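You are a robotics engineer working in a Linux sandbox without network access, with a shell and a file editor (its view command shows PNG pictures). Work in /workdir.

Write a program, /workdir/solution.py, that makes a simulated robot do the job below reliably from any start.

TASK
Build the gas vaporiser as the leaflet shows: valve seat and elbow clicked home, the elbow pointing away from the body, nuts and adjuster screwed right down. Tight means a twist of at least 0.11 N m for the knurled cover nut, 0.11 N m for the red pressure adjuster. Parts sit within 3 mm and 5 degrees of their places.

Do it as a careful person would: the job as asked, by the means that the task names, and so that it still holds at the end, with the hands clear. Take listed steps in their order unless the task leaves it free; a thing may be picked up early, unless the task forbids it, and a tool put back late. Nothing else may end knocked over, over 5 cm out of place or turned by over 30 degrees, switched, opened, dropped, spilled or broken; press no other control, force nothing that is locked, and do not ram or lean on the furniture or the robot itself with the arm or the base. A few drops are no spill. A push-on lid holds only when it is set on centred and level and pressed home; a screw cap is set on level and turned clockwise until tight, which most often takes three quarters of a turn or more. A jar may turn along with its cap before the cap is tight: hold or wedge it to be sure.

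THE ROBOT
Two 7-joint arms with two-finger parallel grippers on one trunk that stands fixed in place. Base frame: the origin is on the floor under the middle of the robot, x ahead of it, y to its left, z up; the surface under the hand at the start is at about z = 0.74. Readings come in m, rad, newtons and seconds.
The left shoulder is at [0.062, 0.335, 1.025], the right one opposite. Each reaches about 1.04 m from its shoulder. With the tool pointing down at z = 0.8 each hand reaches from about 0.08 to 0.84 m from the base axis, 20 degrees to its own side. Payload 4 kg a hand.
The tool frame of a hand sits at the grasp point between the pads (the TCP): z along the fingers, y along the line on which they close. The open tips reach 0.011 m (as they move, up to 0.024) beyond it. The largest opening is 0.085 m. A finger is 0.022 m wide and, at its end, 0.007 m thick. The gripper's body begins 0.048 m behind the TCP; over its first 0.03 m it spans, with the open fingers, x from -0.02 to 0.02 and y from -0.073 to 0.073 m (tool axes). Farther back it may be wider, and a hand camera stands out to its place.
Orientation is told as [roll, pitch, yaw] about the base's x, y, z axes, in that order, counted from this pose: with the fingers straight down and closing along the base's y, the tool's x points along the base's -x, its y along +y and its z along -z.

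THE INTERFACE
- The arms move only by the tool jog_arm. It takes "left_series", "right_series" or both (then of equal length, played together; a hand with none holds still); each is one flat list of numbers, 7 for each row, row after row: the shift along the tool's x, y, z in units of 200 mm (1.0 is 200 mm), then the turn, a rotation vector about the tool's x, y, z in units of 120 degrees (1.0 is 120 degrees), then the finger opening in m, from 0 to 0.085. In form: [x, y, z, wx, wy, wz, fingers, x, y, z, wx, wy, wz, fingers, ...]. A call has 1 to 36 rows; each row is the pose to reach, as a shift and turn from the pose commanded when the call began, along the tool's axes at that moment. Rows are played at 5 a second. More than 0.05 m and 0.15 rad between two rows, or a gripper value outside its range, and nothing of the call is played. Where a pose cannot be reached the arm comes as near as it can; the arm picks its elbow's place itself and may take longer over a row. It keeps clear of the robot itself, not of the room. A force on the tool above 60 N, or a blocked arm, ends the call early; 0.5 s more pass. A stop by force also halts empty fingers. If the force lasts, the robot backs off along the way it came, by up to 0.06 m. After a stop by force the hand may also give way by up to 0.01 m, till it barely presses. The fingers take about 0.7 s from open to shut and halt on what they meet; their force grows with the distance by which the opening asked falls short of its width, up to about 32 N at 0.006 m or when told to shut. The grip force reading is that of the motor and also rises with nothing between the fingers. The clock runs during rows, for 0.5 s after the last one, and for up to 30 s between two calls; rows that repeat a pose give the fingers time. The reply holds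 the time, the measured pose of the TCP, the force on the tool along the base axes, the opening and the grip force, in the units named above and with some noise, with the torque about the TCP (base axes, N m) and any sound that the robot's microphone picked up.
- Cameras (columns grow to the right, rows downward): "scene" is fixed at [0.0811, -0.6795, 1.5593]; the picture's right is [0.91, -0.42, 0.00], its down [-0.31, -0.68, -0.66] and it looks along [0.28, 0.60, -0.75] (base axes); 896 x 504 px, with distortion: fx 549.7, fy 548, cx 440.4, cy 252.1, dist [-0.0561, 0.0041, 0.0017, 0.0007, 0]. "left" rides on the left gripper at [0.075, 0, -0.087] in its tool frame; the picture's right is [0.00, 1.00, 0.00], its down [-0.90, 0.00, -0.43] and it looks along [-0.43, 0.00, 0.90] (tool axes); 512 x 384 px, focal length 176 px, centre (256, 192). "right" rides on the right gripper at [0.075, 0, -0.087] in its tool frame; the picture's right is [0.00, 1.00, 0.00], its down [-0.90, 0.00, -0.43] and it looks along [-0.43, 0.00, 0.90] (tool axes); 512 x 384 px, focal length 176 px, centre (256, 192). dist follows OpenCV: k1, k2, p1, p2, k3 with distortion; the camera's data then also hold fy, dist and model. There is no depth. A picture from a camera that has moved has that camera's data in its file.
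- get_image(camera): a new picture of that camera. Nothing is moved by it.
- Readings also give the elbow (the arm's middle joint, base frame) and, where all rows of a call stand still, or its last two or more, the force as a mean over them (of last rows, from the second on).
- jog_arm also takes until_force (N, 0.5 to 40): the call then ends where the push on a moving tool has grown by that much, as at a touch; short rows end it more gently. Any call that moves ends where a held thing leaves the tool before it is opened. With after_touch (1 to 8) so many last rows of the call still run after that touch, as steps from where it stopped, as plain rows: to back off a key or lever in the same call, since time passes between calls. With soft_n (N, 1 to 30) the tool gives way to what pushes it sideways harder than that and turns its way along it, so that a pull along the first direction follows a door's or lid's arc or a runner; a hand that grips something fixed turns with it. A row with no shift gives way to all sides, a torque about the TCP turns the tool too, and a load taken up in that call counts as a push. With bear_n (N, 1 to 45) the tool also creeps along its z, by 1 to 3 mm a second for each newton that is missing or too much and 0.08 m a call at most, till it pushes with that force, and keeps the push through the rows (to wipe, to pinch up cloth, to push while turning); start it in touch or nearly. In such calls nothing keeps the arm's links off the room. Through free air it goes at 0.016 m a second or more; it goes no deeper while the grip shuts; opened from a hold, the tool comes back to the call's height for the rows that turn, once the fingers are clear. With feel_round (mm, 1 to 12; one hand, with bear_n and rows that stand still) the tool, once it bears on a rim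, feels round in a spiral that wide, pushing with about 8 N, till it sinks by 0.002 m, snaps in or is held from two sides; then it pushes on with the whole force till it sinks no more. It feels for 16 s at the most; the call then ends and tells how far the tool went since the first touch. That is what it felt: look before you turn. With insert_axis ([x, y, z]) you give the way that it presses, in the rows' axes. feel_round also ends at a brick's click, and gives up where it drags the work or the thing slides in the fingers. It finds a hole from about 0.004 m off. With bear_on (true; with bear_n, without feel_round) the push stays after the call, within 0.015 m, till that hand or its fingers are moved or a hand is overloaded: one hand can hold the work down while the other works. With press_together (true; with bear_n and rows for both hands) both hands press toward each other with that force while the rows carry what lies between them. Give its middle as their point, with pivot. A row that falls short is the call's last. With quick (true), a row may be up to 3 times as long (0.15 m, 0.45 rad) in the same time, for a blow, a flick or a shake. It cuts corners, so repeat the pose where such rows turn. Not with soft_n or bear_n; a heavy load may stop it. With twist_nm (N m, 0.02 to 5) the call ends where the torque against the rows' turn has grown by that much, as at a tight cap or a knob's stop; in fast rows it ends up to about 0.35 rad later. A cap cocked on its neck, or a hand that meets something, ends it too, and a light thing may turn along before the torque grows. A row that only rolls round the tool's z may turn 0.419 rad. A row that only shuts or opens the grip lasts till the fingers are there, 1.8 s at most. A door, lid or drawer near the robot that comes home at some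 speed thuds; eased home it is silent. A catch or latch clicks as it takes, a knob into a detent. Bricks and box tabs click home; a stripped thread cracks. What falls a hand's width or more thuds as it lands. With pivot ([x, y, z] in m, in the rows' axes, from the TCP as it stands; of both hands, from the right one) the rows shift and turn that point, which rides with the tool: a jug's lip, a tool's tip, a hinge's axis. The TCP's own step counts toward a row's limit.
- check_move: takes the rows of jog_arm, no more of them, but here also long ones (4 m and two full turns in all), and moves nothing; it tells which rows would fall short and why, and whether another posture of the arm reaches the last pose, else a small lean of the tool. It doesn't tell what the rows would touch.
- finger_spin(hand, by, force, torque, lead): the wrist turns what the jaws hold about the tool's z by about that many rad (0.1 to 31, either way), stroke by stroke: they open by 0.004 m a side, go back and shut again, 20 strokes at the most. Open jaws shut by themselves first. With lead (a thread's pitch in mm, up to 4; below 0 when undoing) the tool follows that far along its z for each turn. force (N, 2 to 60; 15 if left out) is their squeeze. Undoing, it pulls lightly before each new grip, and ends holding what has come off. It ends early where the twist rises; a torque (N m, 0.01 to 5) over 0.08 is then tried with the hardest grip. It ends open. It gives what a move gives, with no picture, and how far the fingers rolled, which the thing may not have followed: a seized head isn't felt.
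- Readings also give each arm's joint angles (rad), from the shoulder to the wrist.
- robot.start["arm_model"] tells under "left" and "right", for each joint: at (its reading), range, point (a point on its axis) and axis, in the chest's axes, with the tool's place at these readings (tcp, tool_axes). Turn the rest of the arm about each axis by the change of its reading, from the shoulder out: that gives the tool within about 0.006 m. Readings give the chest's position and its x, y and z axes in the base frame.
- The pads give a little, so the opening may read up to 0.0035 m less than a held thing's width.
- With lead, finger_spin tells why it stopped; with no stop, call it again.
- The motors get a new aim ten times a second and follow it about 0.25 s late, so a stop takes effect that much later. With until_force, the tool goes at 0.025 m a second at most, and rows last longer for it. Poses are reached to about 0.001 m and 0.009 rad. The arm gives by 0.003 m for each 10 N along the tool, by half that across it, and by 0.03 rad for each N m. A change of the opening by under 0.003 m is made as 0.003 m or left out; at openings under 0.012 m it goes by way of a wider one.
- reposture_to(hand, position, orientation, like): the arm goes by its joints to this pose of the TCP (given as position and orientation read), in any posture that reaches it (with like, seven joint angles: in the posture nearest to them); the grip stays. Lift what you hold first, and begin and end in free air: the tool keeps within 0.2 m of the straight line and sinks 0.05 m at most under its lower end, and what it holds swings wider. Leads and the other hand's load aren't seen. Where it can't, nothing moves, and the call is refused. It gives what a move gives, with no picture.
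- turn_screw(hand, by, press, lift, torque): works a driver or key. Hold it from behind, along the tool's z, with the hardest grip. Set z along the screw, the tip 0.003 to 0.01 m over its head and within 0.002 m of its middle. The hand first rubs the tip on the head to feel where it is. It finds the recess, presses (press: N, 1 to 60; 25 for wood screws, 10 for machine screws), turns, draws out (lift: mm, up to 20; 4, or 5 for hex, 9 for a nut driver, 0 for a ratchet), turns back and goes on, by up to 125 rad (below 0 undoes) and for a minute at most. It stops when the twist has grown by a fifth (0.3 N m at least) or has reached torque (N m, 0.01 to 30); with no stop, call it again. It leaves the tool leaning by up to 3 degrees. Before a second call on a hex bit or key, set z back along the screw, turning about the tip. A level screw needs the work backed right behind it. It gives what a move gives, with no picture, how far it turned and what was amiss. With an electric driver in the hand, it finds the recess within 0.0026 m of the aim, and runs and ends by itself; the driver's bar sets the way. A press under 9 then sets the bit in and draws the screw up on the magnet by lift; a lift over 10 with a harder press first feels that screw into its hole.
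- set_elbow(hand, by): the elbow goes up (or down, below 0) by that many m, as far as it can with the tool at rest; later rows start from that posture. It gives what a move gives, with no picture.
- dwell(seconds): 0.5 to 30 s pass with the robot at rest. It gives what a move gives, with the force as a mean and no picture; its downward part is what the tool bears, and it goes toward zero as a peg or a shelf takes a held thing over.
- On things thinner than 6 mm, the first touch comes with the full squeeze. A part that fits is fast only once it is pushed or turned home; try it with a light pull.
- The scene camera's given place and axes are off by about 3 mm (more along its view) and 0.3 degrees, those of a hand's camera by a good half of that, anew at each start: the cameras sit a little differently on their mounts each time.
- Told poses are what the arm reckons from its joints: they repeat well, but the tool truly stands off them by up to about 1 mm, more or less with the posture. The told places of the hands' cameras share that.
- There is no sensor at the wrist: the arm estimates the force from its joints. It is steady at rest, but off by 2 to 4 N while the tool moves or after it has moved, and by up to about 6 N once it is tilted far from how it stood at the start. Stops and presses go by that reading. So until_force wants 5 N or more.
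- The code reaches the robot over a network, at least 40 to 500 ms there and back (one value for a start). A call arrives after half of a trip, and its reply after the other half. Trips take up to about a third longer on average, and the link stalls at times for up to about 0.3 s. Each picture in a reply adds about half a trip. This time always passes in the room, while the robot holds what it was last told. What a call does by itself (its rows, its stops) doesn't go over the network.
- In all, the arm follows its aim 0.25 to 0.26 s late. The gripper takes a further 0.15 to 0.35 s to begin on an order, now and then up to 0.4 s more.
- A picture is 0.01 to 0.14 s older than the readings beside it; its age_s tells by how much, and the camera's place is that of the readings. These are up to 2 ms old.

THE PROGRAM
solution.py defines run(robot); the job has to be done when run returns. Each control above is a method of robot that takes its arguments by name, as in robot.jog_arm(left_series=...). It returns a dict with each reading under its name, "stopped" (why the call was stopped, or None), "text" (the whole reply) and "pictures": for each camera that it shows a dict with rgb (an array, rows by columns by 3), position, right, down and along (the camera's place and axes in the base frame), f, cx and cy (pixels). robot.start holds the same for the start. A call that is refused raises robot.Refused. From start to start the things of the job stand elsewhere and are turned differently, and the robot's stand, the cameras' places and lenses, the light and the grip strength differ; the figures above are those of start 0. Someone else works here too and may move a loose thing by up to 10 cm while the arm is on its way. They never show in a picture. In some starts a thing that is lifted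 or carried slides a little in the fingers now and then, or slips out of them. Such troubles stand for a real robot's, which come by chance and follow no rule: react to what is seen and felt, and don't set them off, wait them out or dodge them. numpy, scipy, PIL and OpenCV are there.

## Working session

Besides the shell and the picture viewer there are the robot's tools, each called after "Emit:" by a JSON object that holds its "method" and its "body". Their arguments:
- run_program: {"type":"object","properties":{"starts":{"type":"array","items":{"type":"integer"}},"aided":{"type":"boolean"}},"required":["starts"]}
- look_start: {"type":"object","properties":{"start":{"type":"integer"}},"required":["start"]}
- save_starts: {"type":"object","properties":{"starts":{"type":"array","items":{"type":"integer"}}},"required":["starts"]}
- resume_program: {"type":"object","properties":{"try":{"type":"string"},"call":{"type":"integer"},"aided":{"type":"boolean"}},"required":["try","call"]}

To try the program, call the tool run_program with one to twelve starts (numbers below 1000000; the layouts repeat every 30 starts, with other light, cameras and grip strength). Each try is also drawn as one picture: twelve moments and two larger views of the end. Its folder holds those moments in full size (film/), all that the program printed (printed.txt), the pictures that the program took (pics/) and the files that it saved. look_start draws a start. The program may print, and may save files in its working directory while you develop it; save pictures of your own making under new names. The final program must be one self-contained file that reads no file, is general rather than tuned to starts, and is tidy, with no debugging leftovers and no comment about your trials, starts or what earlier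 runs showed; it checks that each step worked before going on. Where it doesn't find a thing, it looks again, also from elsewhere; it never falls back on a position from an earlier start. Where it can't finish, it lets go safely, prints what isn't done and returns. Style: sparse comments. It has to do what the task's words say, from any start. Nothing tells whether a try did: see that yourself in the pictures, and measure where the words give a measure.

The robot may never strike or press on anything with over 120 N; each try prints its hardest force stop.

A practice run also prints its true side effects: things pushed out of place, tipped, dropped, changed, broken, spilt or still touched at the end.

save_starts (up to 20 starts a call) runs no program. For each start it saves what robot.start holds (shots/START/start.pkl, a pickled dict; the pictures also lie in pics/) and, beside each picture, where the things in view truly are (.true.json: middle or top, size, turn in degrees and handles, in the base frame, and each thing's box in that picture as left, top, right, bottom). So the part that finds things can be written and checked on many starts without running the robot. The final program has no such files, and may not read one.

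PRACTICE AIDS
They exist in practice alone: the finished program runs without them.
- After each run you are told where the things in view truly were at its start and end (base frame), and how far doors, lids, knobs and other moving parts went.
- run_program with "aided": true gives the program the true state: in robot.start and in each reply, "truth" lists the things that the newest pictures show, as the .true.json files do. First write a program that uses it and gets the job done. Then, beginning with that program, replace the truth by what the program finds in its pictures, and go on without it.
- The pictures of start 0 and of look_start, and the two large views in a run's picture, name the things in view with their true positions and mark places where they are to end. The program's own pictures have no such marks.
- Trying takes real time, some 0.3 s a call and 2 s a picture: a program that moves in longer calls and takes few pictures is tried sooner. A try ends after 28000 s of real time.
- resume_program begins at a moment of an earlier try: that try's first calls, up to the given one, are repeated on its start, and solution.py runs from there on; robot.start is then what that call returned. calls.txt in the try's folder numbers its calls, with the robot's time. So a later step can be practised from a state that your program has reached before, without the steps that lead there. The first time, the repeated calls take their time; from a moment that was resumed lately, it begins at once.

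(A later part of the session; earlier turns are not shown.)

View /workdir/v/last.png

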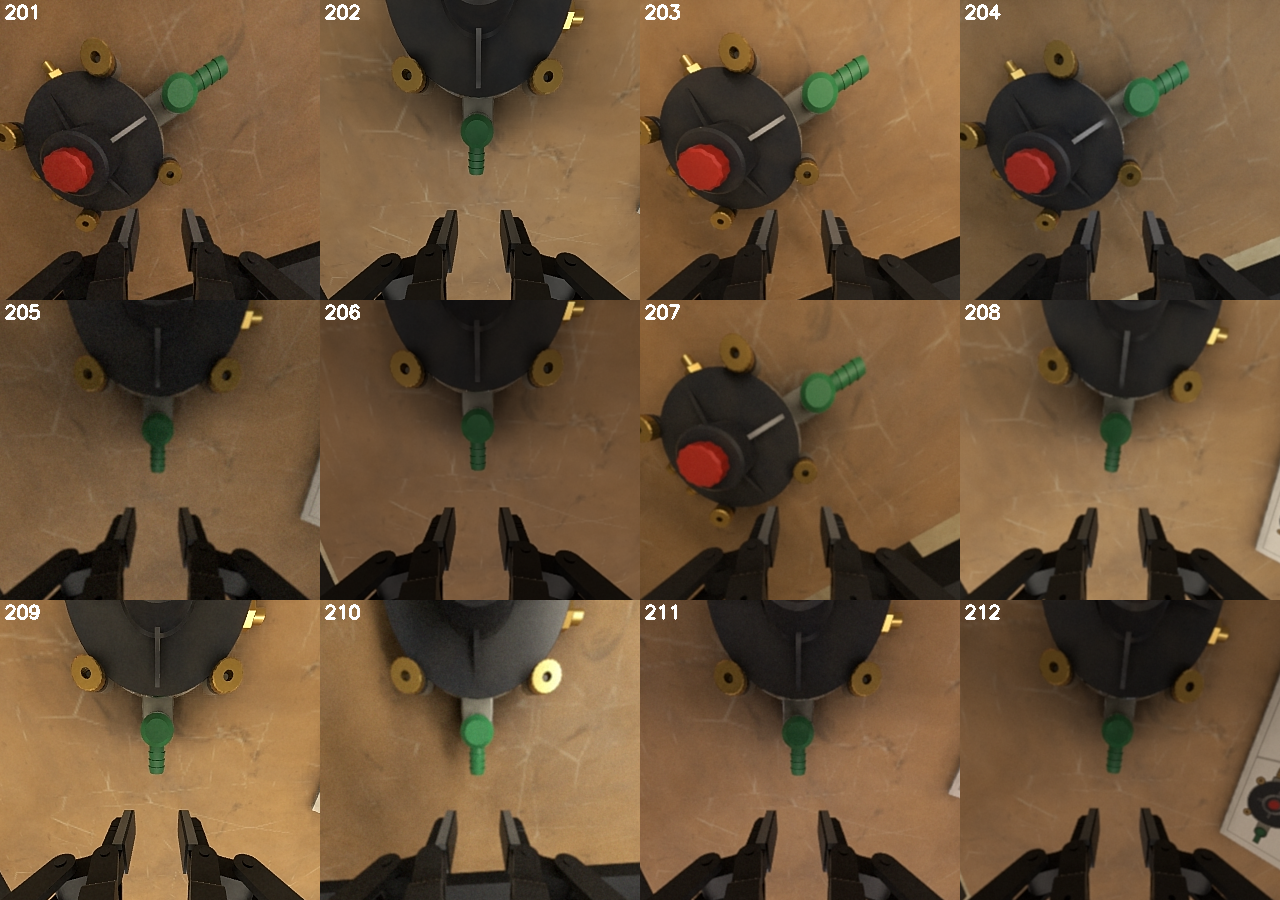

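View /workdir/v/a.png

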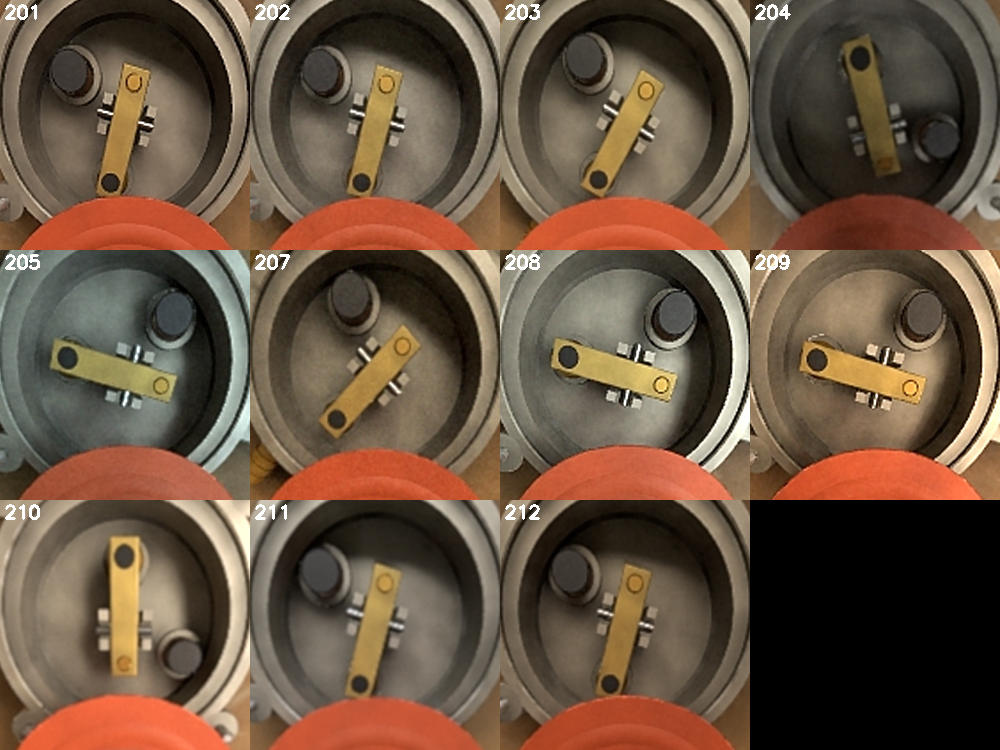

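```bash
cd /workdir && sed 's/fs\[:90\]/fs[:220]/' dev/inner.py > /tmp/inner2.py && cp /tmp/inner2.py dev/inner.py && python dev/inner.py '035_start206' ; cat src/a_core.py src/b_view.py
```

```text
tart206 [ 0.1 -0.4] -0.2; """Builds the gas vaporiser in the order of its leaflet."""
import copy
import re
from itertools import product

import cv2
import numpy as np
from scipy import ndimage
from scipy.spatial.transform import Rotation

MM = 1e-3
TABLE = 0.74
EX, EY, EZ = np.eye(3)
TOOL_DOWN = np.diag([-1.0, 1.0, -1.0])
CAMERA_AT = np.array([0.075, 0.0, -0.087])
CAMERA_AXES = Rotation.from_euler('zy', [90, -25.5], degrees=True).as_matrix()
WRIST_AT = np.array([0.0, 0.0, -0.3095])
UPPER_ARM, FOREARM = 0.421, 0.314
WALL = 0.6  # the arm's joints stay on the near side of this y
rad = np.radians
norm = np.linalg.norm


class Setback(Exception):
    """Something did not go as planned; the step may be tried again."""


class Blocked(Setback):
    """The hand met something on a way that should have been free."""


class Stalled(Setback):
    """The arm does not get to a pose from the posture it is in."""


class Dropped(Setback):
    """The part is neither in the fingers nor in its place."""

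    def __init__(self, text, where):
        super().__init__(text)
        self.where = at_height(where, TABLE)


def rot(v):
    return cv2.Rodrigues(np.asarray(v, float))[0]


def rotvec(R):
    return Rotation.from_matrix(R).as_rotvec()


def rz(a):
    return rot([0.0, 0.0, a])


def wrap(a):
    return (a + np.pi) % (2 * np.pi) - np.pi


def unit(v):
    return v / norm(v)


def heading(v):
    return np.arctan2(v[1], v[0])


def flat(a):
    return np.array([np.cos(a), np.sin(a), 0.0])


def at_height(p, z):
    return np.array([p[0], p[1], z])


def down(yaw, pitch=0.0):
    return rz(yaw) @ rot([0.0, -pitch, 0.0]) @ TOOL_DOWN


def yaw_of(R):
    return heading(R[:, 1]) - np.pi / 2


def tip_reach(width):
    """How far the finger tips stand beyond the TCP at this opening."""
    return np.sqrt(0.0575 ** 2 - (width / 2 - 0.0055) ** 2) - 0.0334


class Pose:
    def __init__(self, p, R=None):
        self.p = np.array(p, float)
        self.R = np.eye(3) if R is None else np.array(R, float)

    def __matmul__(self, other):
        if isinstance(other, Pose):
            return Pose(self.p + self.R @ other.p, self.R @ other.R)
        return np.asarray(other, float) @ self.R.T + self.p

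    def inv(self):
        return Pose(-self.R.T @ self.p, self.R.T)

    def shifted(self, d):
        return Pose(self.p + d, self.R)

    @property
    def yaw(self):
        return heading(self.R[:, 0])


def pivoted(point, R):
    return Pose(point - R @ point, R)


# ---------------------------------------------------------------- pictures and model fitting

class View:
    """A hand camera's picture, with the tool's pose and opening at that moment."""

    def __init__(self, picture, width, mount):
        self.rgb = picture['rgb']
        self.f = picture['f']
        self.centre = np.array([picture['cx'], picture['cy']]) - 0.5
        axes = np.array([picture['right'], picture['down'], picture['along']]).T
        self.told = Pose(picture['position'], Rotation.from_matrix(axes).as_matrix())
        self.tool, self.width, self.mount = self.told @ Pose(CAMERA_AT, CAMERA_AXES).inv(), width, mount
        self.image = cv2.GaussianBlur(self.rgb.astype(np.float32), (0, 0), 0.6)
        self.level = float(np.median(self.image[:200].mean(2)))
        self.held = ()

    @property
    def camera(self):
        return self.told @ Pose(self.mount[:3], rot(self.mount[3:]))

    def project(self, P):
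        q = self.camera.inv() @ P
        return q[..., :2] / np.maximum(q[..., 2:], 1e-3) * self.f + self.centre

    def cast(self, uv, z=TABLE):
        """Where the lines of sight of pixels meet a height."""
        camera = self.camera
        ray = (uv - self.centre) / self.f @ camera.R[:, :2].T + camera.R[:, 2]
        return camera.p + ray * (z - camera.p[2]) / np.minimum(ray[..., 2:], -0.05)

    def sample(self, uv, mode=cv2.INTER_LINEAR):
        uv = np.asarray(uv, np.float32)
        if uv.ndim == 2:
            return self.sample(uv[None], mode)[0]
        return cv2.remap(self.image, uv[..., 0], uv[..., 1], mode, borderMode=cv2.BORDER_REPLICATE)

    def sees(self, P):
        """Which points lie in the picture and are not behind the gripper or what it holds."""
        uv = self.project(P)
        ok = np.all((uv > 4) & (uv < np.array(self.rgb.shape[1::-1]) - 5), axis=-1)
        ray = self.tool.inv() @ P - CAMERA_AT
        tip, half = tip_reach(self.width), self.width / 2
        for x in (0.013, 0.0, -0.012):
            t = (x - CAMERA_AT[0]) / np.minimum(ray[..., 0], -1e-6)
            y, rise = np.abs(t * ray[..., 1]), tip + 0.002 - (CAMERA_AT[2] + t * ray[..., 2])
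            finger = (y > half - 0.001) & (y < half + 0.011 + 1.1 * rise)
            ok &= ~((t < 1) & (rise > 0) & (finger | (rise > tip + 0.03)))
        for sphere in self.held:
            to = sphere[:3] - CAMERA_AT
            ok &= norm(np.cross(ray, to), axis=-1) > (sphere[3] + 0.003) * norm(ray, axis=-1)
        return ok

    def outline(self, shape, pose):
        """Visible edge points of a posed shape: in the room, in the picture, and their normals."""
        P, T = shape(pose.inv() @ self.camera.p)
        P, T = pose @ P, T @ pose.R.T
        ok = self.sees(P)
        P, T = P[ok], T[ok]
        uv = self.project(P)
        t = self.project(P + 1e-4 * T) - uv
        return P, uv, np.c_[t[:, 1], -t[:, 0]] / np.maximum(norm(t, axis=1), 1e-9)[:, None]

    def edges(self, uv, n, reach):
        """Offset along each normal to the likeliest edge, and that edge's contrast."""
        t = np.arange(-reach - 1, reach + 1.01, 0.5)
        profile = self.sample(uv[:, None] + n[:, None] * t[:, None], mode=cv2.INTER_CUBIC)
        g = norm(profile[:, 2:] - profile[:, :-2], axis=2) / self.level
        peaks = (g[:, 1:-1] >= g[:, 2:]) & (g[:, 1:-1] > g[:, :-2])
        score = peaks * np.sqrt(g[:, 1:-1]) * np.exp(-0.5 * (t[2:-2] / reach) ** 2)
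        i, k = score.argmax(1) + 1, np.arange(len(uv))
        a, b, c = g[k, i - 1], g[k, i], g[k, i + 1]
        return t[i + 1] + 0.25 * (a - c) / np.minimum(a - 2 * b + c, -1e-6), b * (score.max(1) > 0)

    def edge_score(self, uv, n):
        """Mean contrast across the given edge points (last but one axis), less that along them."""
        def step(d):
            return norm(self.sample(uv + 0.8 * d) - self.sample(uv - 0.8 * d), axis=-1) / self.level
        across, along = step(n), step(n[..., ::-1] * [1, -1])
        return (np.tanh(across / 0.25) - np.tanh(along / 0.25)).mean(-1)


def fit(views, shape, pose, sigma, reaches=(3, 3, 2, 1.5, 1.5), mount_sigma=None):
    """Moves a pose till the shape's edges lie on those of the pictures.

    sigma holds the prior spread of the shift and the turn along the pose's own axes (0: fixed).
    With mount_sigma the camera's place on the hand is refined too.
    Returns the pose and, from 0 to 1, how well the edges agree."""
    spread = np.r_[sigma, np.zeros(6) if mount_sigma is None else mount_sigma]
    free = spread > 0
    start, moved, score = pose, np.zeros(12), 0.0
    moved[6:] = views[0].mount
    for reach in reaches:
        rows, offsets, contrasts = [], [], []
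        for view in views:
            P, uv, n = view.outline(shape, pose)
            if len(P) < 4:
                continue
            offset, contrast = view.edges(uv, n, reach)
            camera = view.camera
            q = camera.inv() @ P
            gq = np.c_[n, -(n * q[:, :2]).sum(1) / q[:, 2]] * view.f / q[:, 2:]
            g = gq @ camera.R.T @ start.R
            rows.append(np.c_[g, np.cross((P - pose.p) @ start.R, g), -gq, -np.cross(q, gq)])
            offsets.append(offset)
            contrasts.append(contrast)
        if not rows:
            return pose, 0.0
        J, r, contrast = np.vstack(rows)[:, free], np.concatenate(offsets), np.concatenate(contrasts)
        prior = (0.6 / spread[free]) ** 2
        step = np.zeros(free.sum())
        for scale in reach * np.array([1, 0.5, 0.3, 0.25, 0.25]):
            w = np.clip(contrast / 0.04 - 1, 0, 1) / (1 + ((r - J @ step) / scale) ** 2)
            step = np.linalg.solve(J.T @ (J * w[:, None]) + np.diag(prior), J.T @ (w * r) - prior * moved[free])
        moved[free] += step
        pose = start @ Pose(moved[:3], rot(moved[3:6]))
        views[0].mount[:] = moved[6:]
        score = float(np.mean(np.tanh(contrast / 0.12) * np.exp(-0.5 * (r - J @ step) ** 2)))
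    return pose, score


def search(view, shape, pose, radius, turns=(0.0,)):
    """The best match of the shape among level shifts within the radius and the given turns."""
    pitch = 0.8 * norm(pose.p - view.camera.p) / view.f
    k = np.arange(-int(radius / pitch), int(radius / pitch) + 1) * pitch
    shifts = np.array([(x, y, 0) for x in k for y in k if np.hypot(x, y) <= radius])
    best, best_score = pose, -1.0
    for turn in turns:
        turned = Pose(pose.p, rz(turn) @ pose.R)
        P, uv, n = view.outline(shape, turned)
        if len(P) < 8:
            continue
        scores = view.edge_score(view.project(P + shifts[:, None]), n)
        if scores.max() > best_score:
            best, best_score = turned.shifted(shifts[scores.argmax()]), float(scores.max())
    return best, best_score


# Colours as they differ from the table's: log red/green, log green/blue, log brightness.
PALETTE = {'white': (-0.22, -0.25, 0.65), 'grey': (-0.2, -0.24, -0.1), 'dark': (-0.2, -0.3, -0.8),
           'brass': (-0.03, 0.28, -0.1), 'glint': (-0.13, 0.05, 0.6), 'bronze': (0.21, 0.13, -0.4),
           'red': (0.7, -0.1, -0.4), 'green': (-0.7, 0.1, 0.0), 'blue': (-0.55, -0.7, -1.0)}
SHADOW_TINT = (0.04, 0.1)


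class Patches:
    """Splits a picture into bare table and the patches that differ from it."""

    def __init__(self, view):
        self.view = view
        rows, columns = np.indices(view.rgb.shape[:2])
        self.spot = view.cast(np.dstack([columns, rows]))
        far = norm(self.spot - view.camera.p, axis=2) / (view.camera.p[2] - TABLE)
        self.seen = view.sees(self.spot) & (far < 2.2)
        red, green, blue = np.log(cv2.GaussianBlur(view.image, (0, 0), 0.7) + 6).transpose(2, 0, 1)
        tint = np.dstack([red - green, green - blue, green])
        wood = self.seen & (far < 1.5) & (self.spot[..., 0] > 0.3) & (np.abs(self.spot[..., 1]) < 0.65)
        if wood.sum() < 2000:
            wood = self.seen
        table = np.array([0.28, 0.4, np.median(green)])
        for within in (0.22, 0.1):
            like = wood & (norm(tint[..., :2] - table[:2], axis=2) < within)
            table = np.median(tint[like], axis=0) if like.any() else table
        tint -= table
        self.colour = np.argmin([norm((tint - c) * (1, 1, 0.25), axis=2) for c in PALETTE.values()], axis=0)
        around = cv2.medianBlur(np.uint8(np.clip(green * 40, 0, 255)), 51) / 40
        shade = np.maximum(-tint[..., 2:], 0)
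        off = np.minimum(norm(tint[..., :2], axis=2), norm(tint[..., :2] - shade * SHADOW_TINT, axis=2))
        odd = (off > 0.1 + 0.02 * shade[..., 0]) | (green - around > 0.3)
        self.odd = ndimage.binary_opening(ndimage.binary_closing(odd), np.ones((3, 3))) & self.seen
        self.bare = self.seen & ~self.odd
        nearby = cv2.medianBlur(np.uint8(np.clip(tint * 100 + 128, 0, 255)), 71) / 100 - 1.28
        self.sharp = (norm((tint - nearby)[..., :2], axis=2) > 0.12) | (green - around > 0.3)

    def has(self, names):
        return np.isin(self.colour, [list(PALETTE).index(name) for name in names.split()]) & self.odd

    def split(self, mask):
        """For each connected patch: its pixels, its area on the table and whether all of it is in view."""
        labels, _ = ndimage.label(ndimage.binary_opening(mask, np.ones((4, 4))))
        cut = set(labels[ndimage.binary_dilation(~self.seen)])
        for label in np.flatnonzero(np.bincount(labels.ravel())[1:] > 25) + 1:
            rows, columns = np.nonzero(labels == label)
            area = cv2.contourArea(hull(self.spot[rows, columns, :2]))
            yield (rows, columns), area, label not in cut

    def share(self, mask, P):
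        """The share of the visible points that fall on the mask; None if few are visible."""
        ok = self.view.sees(P)
        u, v = np.round(self.view.project(P[ok])).astype(int).T
        return float(mask[v, u].mean()) if ok.sum() > 0.7 * len(P) else None


def hull(points):
    return cv2.convexHull(np.float32(points))


def middle(outline):
    m = cv2.moments(outline)
    return np.array([m['m10'], m['m01']]) / max(m['m00'], 1e-9)


def overlap(a, b):
    common = cv2.intersectConvexConvex(a, b)[0]
    return common / max(cv2.contourArea(a) + cv2.contourArea(b) - common, 1e-9)


# Edge pieces, in mm; a shape is a function from the eye's place to points and tangents.

def ring(x, y, z, r, a0=0.0, a1=2 * np.pi, gap=2.0):
    n = max(6, int(r * (a1 - a0) / gap))
    a = a0 + (np.arange(n) + 0.5) / n * (a1 - a0)
    return np.c_[x + r * np.cos(a), y + r * np.sin(a), np.full(n, z)], np.c_[-np.sin(a), np.cos(a), 0 * a]


def line(a, b, gap=2.0):
    a, b = np.array(a, float), np.array(b, float)
    n = max(2, int(norm(b - a) / gap))
    return a + (np.arange(n)[:, None] + 0.5) / n * (b - a), np.tile(unit(b - a), (n, 1))


def join(pieces):
    return np.vstack([p for p, _ in pieces]) * MM, np.vstack([t for _, t in pieces])


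def posed(shape, offset):
    def moved(eye):
        P, T = shape(offset.inv() @ eye)
        return offset @ P, T @ offset.R.T
    return moved


class Solid:
    """A shape made of round rods (end, end, radius), with further circles (middle, axis, radius) on it."""

    def __init__(self, rods, circles=(), bore=0.0, gap=1.5):
        self.rods = [(np.array(a, float), np.array(b, float), r) for a, b, r in rods]
        self.bore, self.gap = bore, gap
        self.circles = [self.circle(np.array(c, float), np.array(axis, float), r) for c, axis, r in circles]

    def circle(self, middle, axis, r):
        u = unit(np.cross(axis, EY))
        frame = np.array([u, np.cross(axis, u), axis])
        P, T = ring(0, 0, 0, r, gap=min(self.gap, r / 4))
        return P @ frame + middle, T @ frame

    def hits(self, P, eye, shrink=0.0):
        """Which lines from the points to the eye pass through the solid."""
        ray, hit = eye - P, np.zeros(len(P), bool)
        for a, b, r in self.rods:
            axis = unit(b - a)
            along, rate = (P - a) @ axis, ray @ axis + 1e-9
            ends = np.sort([(shrink - along) / rate, (norm(b - a) - shrink - along) / rate], axis=0)
            o, d = P - a - along[:, None] * axis, ray - rate[:, None] * axis
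            dd = (d * d).sum(1) + 1e-9
            mid = -(o * d).sum(1) / dd
            half = mid ** 2 - ((o * o).sum(1) - (r - shrink) ** 2) / dd
            root = np.sqrt(np.maximum(half, 0))
            enters, leaves = np.maximum(np.maximum(mid - root, ends[0]), 0), np.minimum(mid + root, ends[1])
            widest = np.maximum(*(norm(o + t[:, None] * d, axis=1) for t in (enters, leaves)))
            hit |= (half > 0) & (leaves > enters) & (widest > self.bore + shrink)
        return hit

    def __call__(self, eye):
        eye, pieces = eye / MM, list(self.circles)
        for a, b, r in self.rods:
            axis = unit(b - a)
            d = eye - a - (eye - a) @ axis * axis
            if norm(d) > r + 15:
                c = r / norm(d)
                for side in (-1, 1):
                    e = r * (c * unit(d) + side * np.sqrt(1 - c * c) * np.cross(axis, unit(d)))
                    pieces.append(line(a + e, b + e, self.gap))
        P, T = join(pieces)
        seen = ~self.hits(P / MM, eye, 0.3)
        return P[seen], T[seen]
```

View /workdir/v/a.png

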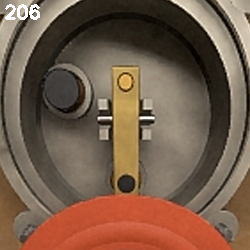

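```bash
cd /workdir && cat src/c_parts.py src/d_arm.py
```

```text
# ---------------------------------------------------------------- the parts (mm; origin under the middle)

STUDS = [(46, 46), (-46, -46), (-46, 46), (46, -46)]
FILTER_AT, SEAT_AT, SPIGOT_AT = (14, 28), (-26, 0), (82, 0)
RIM, LEDGE, SOCKET, FLOOR, STUD_TOP, LUG, SPIGOT_TOP = 44, 39, 17, 8, 57, 24, 38
COVER_FOOT, EAR = 41.5, 8.3
LEAFLET_WIDTH, LEAFLET_HEIGHT, LEAFLET_LEAN = 0.42, 0.27, 0.5


def seen_past(eye, pieces, z, r, inside):
    """Keeps the points whose line of sight crosses height z inside (or outside) radius r."""
    kept = []
    for P, T in pieces:
        t = np.clip((z - P[:, 2:]) / (eye[2] / MM - P[:, 2:]), 0, 1)
        ok = (norm((P + t * (eye / MM - P))[:, :2], axis=1) < r) == inside
        kept.append((P[ok], T[ok]))
    return kept


def body_shape(stage, nuts=()):
    """Edges of the body while it is 'empty', 'open' or 'covered', with nuts on some of its studs."""
    def shape(eye):
        x = SPIGOT_AT[0]
        outlet = [ring(x, 0, SPIGOT_TOP, 5), ring(x, 0, SPIGOT_TOP, 7.2), ring(x, 0, LUG, 14, -1.6, 1.6)]
        outlet += [line((62, y, LUG - 1), (78, y, LUG - 1)) for y in (-13, 13)]
        pieces = seen_past(eye, outlet, RIM + 6 * (stage == 'covered'), 59, False)
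        if stage == 'covered':
            return join(pieces + cover_plate(eye, COVER_FOOT, nuts))
        pieces += [ring(0, 0, RIM, 58, heading(s) + 0.16, heading(s) + 1.41, 3) for s in STUDS]
        pieces += [ring(*s, RIM, 9, heading(s) - 2, heading(s) + 2) for s in STUDS]
        if stage == 'empty':
            inner = [ring(0, 0, LEDGE, 46, gap=3)]
            inner += seen_past(eye, [ring(*FILTER_AT, SOCKET, 12), ring(*SEAT_AT, SOCKET, 10.8)], LEDGE, 45, True)
            pieces += seen_past(eye, inner, RIM, 52, True)
        return join(pieces)
    return shape


def body_bulk(stage):
    """The body as upright cylinders (x, y, radius, height)."""
    bulk = [(x, y, 6, RIM) for x, y, _ in ring(0, 0, 0, 52, gap=8)[0]]
    bulk += [(*s, r, h) for s in STUDS for r, h in ((9.5, RIM), (3, STUD_TOP))]
    bulk += [(x, y, 7.5, 32) for x in (-62, -72, -82) for y in (-14, 14)]
    bulk += [(*SPIGOT_AT, 7.5, SPIGOT_TOP), (*SPIGOT_AT, 14, LUG), (66, 0, 14, LUG), (0, 64, 9, 32), (0, 76, 5, 30)]
    if stage == 'empty':
        posts = [(x, y, 3.5, 36) for x in (-5, 0, 5) for y in (-9.5, 9.5)]
        return bulk + posts + [(0, 0, 50, FLOOR), (*FILTER_AT, 12, SOCKET), (*SEAT_AT, 11, SOCKET)]
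    if stage == 'open':
        return bulk + [(0, 0, 52, 42), (0, 0, 8.5, 56)]
    ribs = [(*(r * flat(a)[:2]), 4, h) for a in rad([0, 90, 180, 270]) for r, h in ((27, 68), (35, 62), (43, 56))]
    return bulk + ribs + [(0, 0, 58, 50), (0, 0, 22.5, 91)] + [(*s, 9.5, 50) for s in STUDS]


def cover_plate(eye, z, nuts=()):
    plate = [ring(0, 0, z + EAR, 57.5, heading(s) + 0.17, heading(s) + 1.4, 3) for s in STUDS]
    plate += [ring(*s, z + EAR + 12.8, 9.8) if s in nuts else ring(*s, z + EAR, 9.1, heading(s) - 2, heading(s) + 2)
              for s in STUDS]
    return seen_past(eye, seen_past(eye, plate, z + 49, 23, False), z + 28, 23, False)


def cover_shape(eye):
    holes = seen_past(eye, [ring(*s, EAR, 3.05) for s in STUDS], 49, 23, False)
    return join(cover_plate(eye, 0) + holes + [ring(0, 0, 49, 7.5), ring(0, 0, 49, 21.5, gap=4)])


def diaphragm_shape(eye):
    return join([ring(0, 0, 2, 52, gap=3), ring(0, 0, 3.3, 29.9, gap=3)])


def rocker_shape(eye):
    """The top face with its pad, or a side face with the pin's end if that is plainly turned to the eye."""
    _, y, z = eye / MM - (0, 0, 5)
    if abs(y) > 2 * abs(z):
        edges, (P, T) = [(np.sign(y) * 5.9, 1), (np.sign(y) * 5.9, 10)], ring(8, 3.5, np.sign(y) * 13, 1.6, gap=0.8)
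        mark = P[:, [0, 2, 1]], T[:, [0, 2, 1]]
    else:
        edges, mark = [(-5.9, 10), (5.9, 10)], ring(-20.6, 0, 10, 4.35, gap=0.8)
    corners = [(-27.5, *edges[0]), (27.5, *edges[0]), (27.5, *edges[1]), (-27.5, *edges[1])]
    return join([line(corners[i - 1], corners[i], 1.5) for i in range(4)] + [mark])


def turned(*steps, rings=(), rods=(), circles=(), bore=0.0):
    """A lathe-turned solid from its steps (foot, top, radius) and further rings (height, radius)."""
    rings = [(z, r) for z0, z1, r in steps for z in (z0, z1)] + list(rings)
    return Solid([((0, 0, z0), (0, 0, z1), r) for z0, z1, r in steps] + list(rods),
                 [((0, 0, z), EZ, r) for z, r in rings] + list(circles), bore)


class Kind:
    """A sort of part: its edges, colours and size, and where the fingers take it (width, height of their tips).

    period is the turn after which it looks the same (None: round). It may be found upright, on its side
    or tipped onto its neck; each posture is the part's pose over the spot on the table under its middle."""

    def __init__(self, name, shape, colours, radius, height, width, tips, period=None, rim=None, necked=False):
        self.name, self.shape, self.colours, self.period, self.rim = name, shape, colours, period, rim
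        self.radius, self.height, self.width, self.tips = np.array([radius, height, width, tips]) * MM
        self.necked, self.flip = necked, Pose((0, 0, self.height), rot(np.pi * EX))
        self.turns = rad(np.arange(0, 360, period or 15))
        self.postures = [('upright', Pose((0, 0, 0)))]
        if isinstance(shape, Solid):
            for side in (1, -1) if period else (1,):
                R = rot(rad(9) * EY * bool(period)) @ rot(side * np.pi / 2 * EX)
                self.postures.append(('lying', Pose(self.width / 2 * EZ - self.height / 2 * R[:, 2], R)))
        if necked:
            (_, shoulder, neck), (_, _, head) = shape.rods
            R = rot(np.arctan2(shoulder[2], head - neck) * EX)
            self.postures.append(('lying', Pose((0, -self.height / 2 * R[1, 2], neck * MM * R[2, 1]), R)))


BRASS = 'brass glint white'
BARB_AT, BARB_TIP = 21.7, 36
FILTER = Kind('filter', turned((0, 23, 7.8), rings=[(2.4, 7.8), (20.6, 7.8)]), 'bronze dark grey', 8, 23, 16, 14)
SEAT = Kind('valve seat', turned((0, 7, 6), (7, 15.6, 7.8), rings=[(16, 2.15), (0, 2.15)]), BRASS,
            8, 16, 16, 9, necked=True)
ROCKER = Kind('rocker', rocker_shape, BRASS, 28, 11, 12, 2.5, period=360)
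DIAPHRAGM = Kind('diaphragm', diaphragm_shape, 'red', 52, 17, 17, 6, rim=(2, 52))
SPRING = Kind('spring', turned((1.7, 28.2, 12.3), rings=[(1.7, 9.2), (28.2, 9.2)], bore=9.2), 'blue',
              13, 30, 26, 14)
NYLON = Kind('spring seat', turned((0, 6, 8.5), (6, 13.2, 13.5)), 'white grey', 13.5, 14, 27, 7, necked=True)
COVER = Kind('cover', cover_shape, 'dark grey', 75, 49, 44, 30, period=90, rim=(EAR, 57.5))
NUT = Kind('nut', turned((0, 3.3, 7.5), (3.3, 12.8, 9.65), rings=[(13, 2.95), (0, 2.95)]), BRASS,
           10, 13, 20, 4, necked=True)
ADJUSTER = Kind('adjuster', turned((0, 9, 7), (9, 21.3, 12.6)), 'red', 13, 22, 26, 11.5, necked=True)
ELBOW = Kind('elbow', turned((0, 28.5, 12.9), rings=[(0, 9.3), (32, 9)],
                             rods=[((0, 0, BARB_AT), (BARB_TIP, 0, BARB_AT), 6.1)],
                             circles=[((x, 0, BARB_AT), EX, r)
                                      for x, r in ((18.5, 6.4), (24.7, 6.4), (31, 6.4), (BARB_TIP, 4.8))]),
             'green', 37, 32, 26, 14, period=360)
KINDS = [FILTER, SEAT, ROCKER, DIAPHRAGM, SPRING, NYLON, COVER, NUT, ADJUSTER, ELBOW]


class Step:
    """A part's place in the body (mm): the heights of its foot where it enters, where it comes to rest and
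    when it is home. sides holds the fingers to one line; shift moves them along the part."""

    def __init__(self, kind, at, entry, rest, home=None, yaw=0.0, sides=False, shift=0.0, lead=None):
        self.kind, self.at, self.yaw, self.shift, self.lead = kind, at, yaw, shift * MM, lead
        self.entry, self.rest, self.home = entry * MM, rest * MM, (home or rest) * MM
        self.turns = [0.0] if sides else kind.turns
        self.clicks = home is not None and lead is None

    def place(self, z, turn=0.0):
        return Pose((self.at[0] * MM, self.at[1] * MM, z), rz(self.yaw + turn))


STEPS = [Step(FILTER, FILTER_AT, SOCKET, 10, yaw=heading(FILTER_AT), sides=True, shift=-4),
         Step(SEAT, SEAT_AT, SOCKET, 12, 11, sides=True),
         Step(ROCKER, (-4.7, 0), 35, 27.7, shift=-13.5),
         Step(DIAPHRAGM, (0, 0), RIM, LEDGE),
         Step(SPRING, (0, 0), 56, 42),
         Step(NYLON, (0, 0), 73, 66),
         Step(COVER, (0, 0), STUD_TOP, COVER_FOOT),
         *[Step(NUT, stud, STUD_TOP, 56, 50, lead=1.0) for stud in STUDS],
         Step(ADJUSTER, (0, 0), 91, 87, 81, lead=1.5),
         Step(ELBOW, SPIGOT_AT, SPIGOT_TOP, 25.5, LUG)]


# ---------------------------------------------------------------- one arm

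def hand_spheres(opening):
    """The gripper, its camera and the wrist as spheres (x, y, z, radius) in the tool's frame."""
    tip, half, knuckle = tip_reach(opening), opening / 2, 0.043 + 0.14 * opening
    finger = np.array([(-0.006, half + 0.004, tip - 0.005, 0.006), (0.006, half + 0.004, tip - 0.005, 0.006),
                       (0, half + 0.007, tip - 0.02, 0.012), (0, half + 0.017, tip - 0.04, 0.014),
                       (0, (half + 0.017 + knuckle) / 2, -0.04, 0.016), (0, knuckle, -0.062, 0.02)])
    rest = [(0, 0, -0.085, 0.042), (0.07, 0, -0.1, 0.024), (0.04, 0, -0.11, 0.03)]
    rest += [(0, 0, z, 0.052) for z in np.arange(-0.14, -0.33, -0.045)]
    return np.vstack([finger, finger * (1, -1, 1, 1), rest])


def leaning(pose):
    return pose.R[2, 2] > -0.95


class Hold:
    """A part in the fingers: its pose in the tool's frame, and the tool's pose when it was taken."""

    def __init__(self, thing, tool, width):
        self.thing, self.kind, self.taken, self.width = thing, thing.kind, tool, width
        self.pose, self.sag = tool.inv() @ thing.pose, None

    @property
    def spheres(self):
        kind = self.kind
        if kind.rim:
            P = [ring(0, 0, 7, r, gap=14)[0] for r in np.arange(kind.rim[1] - 8, 0, -14)]
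            P = np.vstack(P + [(*s, 7) for s in STUDS if kind is COVER]) * MM
            return np.c_[self.pose @ P, np.full(len(P), 0.008)]
        return np.r_[self.pose @ (0, 0, kind.height / 2), np.hypot(kind.radius, kind.height / 2)][None]


class Arm:
    def __init__(self, job, name):
        self.job, self.robot, self.name = job, job.robot, name
        self.side = 1 if name == 'left' else -1
        start = job.reading
        self.chest, self.model = Pose(start['chest position'], np.transpose(start['chest axes'])), start['arm_model'][name]
        self.shoulder = self.chest @ self.model['point'][1]
        self.parking = Pose((0.48, self.side * 0.48, 1.0), down(self.side * np.pi / 2))
        self.mount, self.offsets, self.hold = np.zeros(6), [np.zeros(3)], None
        self.aim, self.opening = self.tool, min(0.085, self.width)

    def read(self, what):
        return np.array(self.job.reading[f'{self.name}_{what}'])

    @property
    def tool(self):
        """The measured pose, in the frame in which the camera's places are told."""
        R = Rotation.from_euler('xyz', self.read('orientation')).as_matrix() @ TOOL_DOWN
        return Pose(self.read('position') + np.median(self.offsets[-25:], axis=0), R)

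    @property
    def width(self):
        return float(self.read('width'))

    @property
    def contorted(self):
        q = self.read('joint angles')
        return q[5] < 0.3 or max(abs(q[2]), abs(q[4])) > 1.3

    def pose_at(self, angles):
        pose = self.chest
        for angle, at, point, axis in zip(angles, self.model['at'], self.model['point'], self.model['axis']):
            pose = pose @ pivoted(np.array(point), rot(np.multiply(axis, angle - at)))
        return pose @ Pose(self.model['tcp'], np.transpose(self.model['tool_axes']))

    def bearing(self, p):
        return heading(np.asarray(p)[:2] - self.shoulder[:2])

    def stretch(self, pose):
        return norm(pose @ WRIST_AT - self.shoulder)

    def winding(self, pose):
        """The wrist's roll, counted from the middle of its range."""
        return wrap(yaw_of(pose.R) - self.bearing(pose @ WRIST_AT) - np.pi)

    def crossing(self, pose):
        """The angle by which the arm points across the trunk."""
        return -self.side * self.bearing(pose @ WRIST_AT)

    def elbows(self, pose):
        """The elbow at its highest, and as far to the left as a leaning hand may take it."""
        stretch, fingers = self.stretch(pose), pose.R[:, 2]
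        out = unit(pose @ WRIST_AT - self.shoulder)
        left = unit(np.cross(EZ, out))
        up = np.cross(out, left)
        along = (stretch ** 2 + UPPER_ARM ** 2 - FOREARM ** 2) / (2 * stretch)
        swivel = min(np.pi / 2, np.arctan2(-fingers @ left, -fingers @ up) + 0.5)
        return [self.shoulder + along * out + np.sqrt(UPPER_ARM ** 2 - along ** 2) * side
                for side in (up, np.cos(swivel) * up + np.sin(swivel) * left)]

    def keeps_off_wall(self, pose):
        wrist = pose @ WRIST_AT
        return not leaning(pose) or (max(self.elbows(pose)[1][1], wrist[1] + 0.1) < WALL and wrist[0] < 0.72)

    def reaches(self, pose):
        if not 0.262 < self.stretch(pose) < 0.715 or abs(self.winding(pose)) > rad(152) or self.crossing(pose) > rad(62):
            return False
        bend = np.arccos(unit(pose @ WRIST_AT - self.elbows(pose)[0]) @ pose.R[:, 2])
        return not leaning(pose) or (0.45 < bend < 1.9 and self.keeps_off_wall(pose))

    def spheres(self, poses, opening=None):
        local = hand_spheres(self.opening if opening is None else opening)
        if self.hold:
            local = np.vstack([hand_spheres(self.hold.width), self.hold.spheres])
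        return np.array([pose @ local[:, :3] for pose in poses]), local[:, 3]

    def look(self):
        view = View(self.robot.get_image(camera=self.name)['pictures'][self.name], self.width, self.mount)
        self.offsets.append(view.tool.p - self.read('position'))
        if self.hold:
            view.held = self.hold.spheres
        return view

    def series(self, poses):
        rows = [self.aim.inv() @ pose for pose in poses]
        values = [v for row in rows for v in (*(row.p / 0.2), *(rotvec(row.R) / rad(120)), self.opening)]
        return {self.name + '_series': [float(v) for v in values]}

    def call(self, control, **arguments):
        """Runs a control that moves the arm; returns why it stopped, if it did."""
        try:
            self.job.reading = reply = control(**arguments)
        except self.robot.Refused as refusal:
            raise Setback(f'the {self.name} arm refused a move: {refusal}') from refusal
        self.job.clicks += bool(re.search('heard:.*(snap|click)', reply['text']))
        return reply['stopped']

    def play(self, poses, opening=None, **options):
        """Plays poses as rows; returns why the call stopped, if it did."""
        self.opening = self.opening if opening is None else float(np.clip(opening, 0, 0.085))
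        stopped = self.call(self.robot.jog_arm, **self.series(poses), **options)
        self.aim = self.tool if stopped or 'bear_n' in options else poses[-1]
        if self.hold and (self.width < self.hold.width / 2 or 'left the tool' in (stopped or '')):
            raise Dropped(f'the {self.hold.kind.name} slipped out of the fingers', self.tool.p)
        return stopped

    def steps(self, a, b, step=0.04, turn=0.13):
        """Poses from a to b; the yaw goes the way round that the wrist allows."""
        yaws = [self.bearing(x @ WRIST_AT) + np.pi + self.winding(x) for x in (a, b)]
        if abs(wrap(yaws[1] - yaws[0])) < 0.3:
            yaws[1] = yaws[0] + wrap(yaws[1] - yaws[0])
        lean = rz(-yaws[0]) @ a.R
        change = rotvec(rz(-yaws[1]) @ b.R @ lean.T)
        n = int(max(norm(b.p - a.p) / step, np.hypot(yaws[1] - yaws[0], norm(change)) / turn)) + 1
        return [Pose(a.p + k * (b.p - a.p), rz(yaws[0] + k * (yaws[1] - yaws[0])) @ rot(k * change) @ lean)
                for k in np.arange(1, n + 1) / n]

    def path(self, poses, step=0.04, turn=0.13):
        return [pose for a, b in zip(poses, poses[1:]) for pose in self.steps(a, b, step, turn)]

    def can_follow(self, targets):
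        poses = self.path([self.aim, *targets], 0.25, 0.5)
        try:
            return 'every row is in reach' in self.robot.check_move(**self.series(poses))['text']
        except self.robot.Refused:
            return False

    def move(self, *targets, opening=None, step=0.04, **options):
        poses = self.path([self.aim, *targets], step)
        while poses:
            limit = 0.7 if any(map(leaning, poses[:36])) else 2.9
            far_round = [norm(rotvec(self.aim.R.T @ pose.R)) > limit for pose in poses[:36]]
            n = far_round.index(True) if any(far_round) else len(far_round)
            stopped = self.play(poses[:n], opening, **options)
            if self.read('elbow')[1] > WALL - 0.06:
                self.call(self.robot.set_elbow, hand=self.name, by=0.12)
            if stopped:
                return stopped
            poses = poses[n:]
        return None

    def resync(self):
        """In free air the commanded pose is the measured one, give or take the joints' friction."""
        shift, turn = self.tool.p - self.aim.p, rotvec(self.tool.R @ self.aim.R.T)
        far = norm(shift) > 0.002 or norm(turn) > 0.014
        share = 1.0 if far else 0.3
        self.aim = Pose(self.aim.p + share * shift, rot(share * turn) @ self.aim.R)
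        return far

    def go(self, *targets, **options):
        """A move through free air that has to arrive."""
        for _ in range(3):
            stopped = self.move(*targets, **options)
            if stopped:
                raise Blocked(f'the {self.name} arm was stopped: {stopped}')
            if not self.resync():
                return
            targets = targets[-1:]
        if norm(self.tool.p - targets[-1].p) > 0.005 or norm(rotvec(self.tool.R.T @ targets[-1].R)) > 0.05:
            raise Stalled(f'the {self.name} arm does not reach its pose')

    def rise(self, by):
        self.go(self.aim.shifted(by * EZ), step=0.02)

    def feel(self, goal, force=7, step=0.005):
        """Moves slowly towards a pose; returns whether it touched something first."""
        return self.move(goal, step=step, until_force=force) is not None

    def bear(self, force, **options):
        self.play([self.aim] * 8, bear_n=force, **options)

    def ease(self):
        """Takes the push off the tool."""
        push = self.read('contact_force')[2]
        if push > 5:
            self.play([self.aim.shifted(0.0003 * (push - 3) * EZ)] * 2)
        self.aim = self.tool

    def grip(self, opening):
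        self.play([self.aim], opening)

    def release(self, by):
        self.hold = None
        self.grip(self.width + by)

    def settle(self, goal, point, tolerance=0.00025):
        """Comes down to a pose till a point of the tool is sideways exactly where it would be there."""
        want, aim = goal @ point, goal
        for attempt in range(5):
            above = aim.shifted(0.004 * EZ)
            if self.move(above, above, aim):
                raise Setback(f'the {self.name} arm was stopped on its way down')
            error = want - self.tool @ point
            if norm(error[:2]) < tolerance * (1 + 0.25 * attempt):
                break
            aim = aim.shifted(error * (0.9 if attempt == 0 else 0.6))

    def spin(self, by, torque, lead):
        """Turns what is between the jaws clockwise; returns how far, and whether the twist was reached."""
        self.hold = None
        stopped = self.call(self.robot.finger_spin, hand=self.name, by=by, force=20, torque=torque, lead=lead)
        self.aim, self.opening = self.tool, self.width
        rolled = re.search(r'fingers rolled: (-?[\d.]+)', self.job.reading['text'])
        return float(rolled.group(1)) if rolled else 0.0, 'twist' in (stopped or '')

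    def repose(self, pose, like=None):
        """Goes by the joints to a pose high over the table; unless told otherwise, into the posture with the elbow up."""
        if like is None:
            like = [self.crossing(pose), 0.5, 0.0, 1.7, 0.0, 0.95, -self.side * self.winding(pose)]
        angles = Rotation.from_matrix(pose.R @ TOOL_DOWN).as_euler('xyz')
        self.call(self.robot.reposture_to, hand=self.name, position=pose.p.tolist(), orientation=angles.tolist(),
                  like=[float(v) for v in like])
        self.aim = pose
        self.resync()
```

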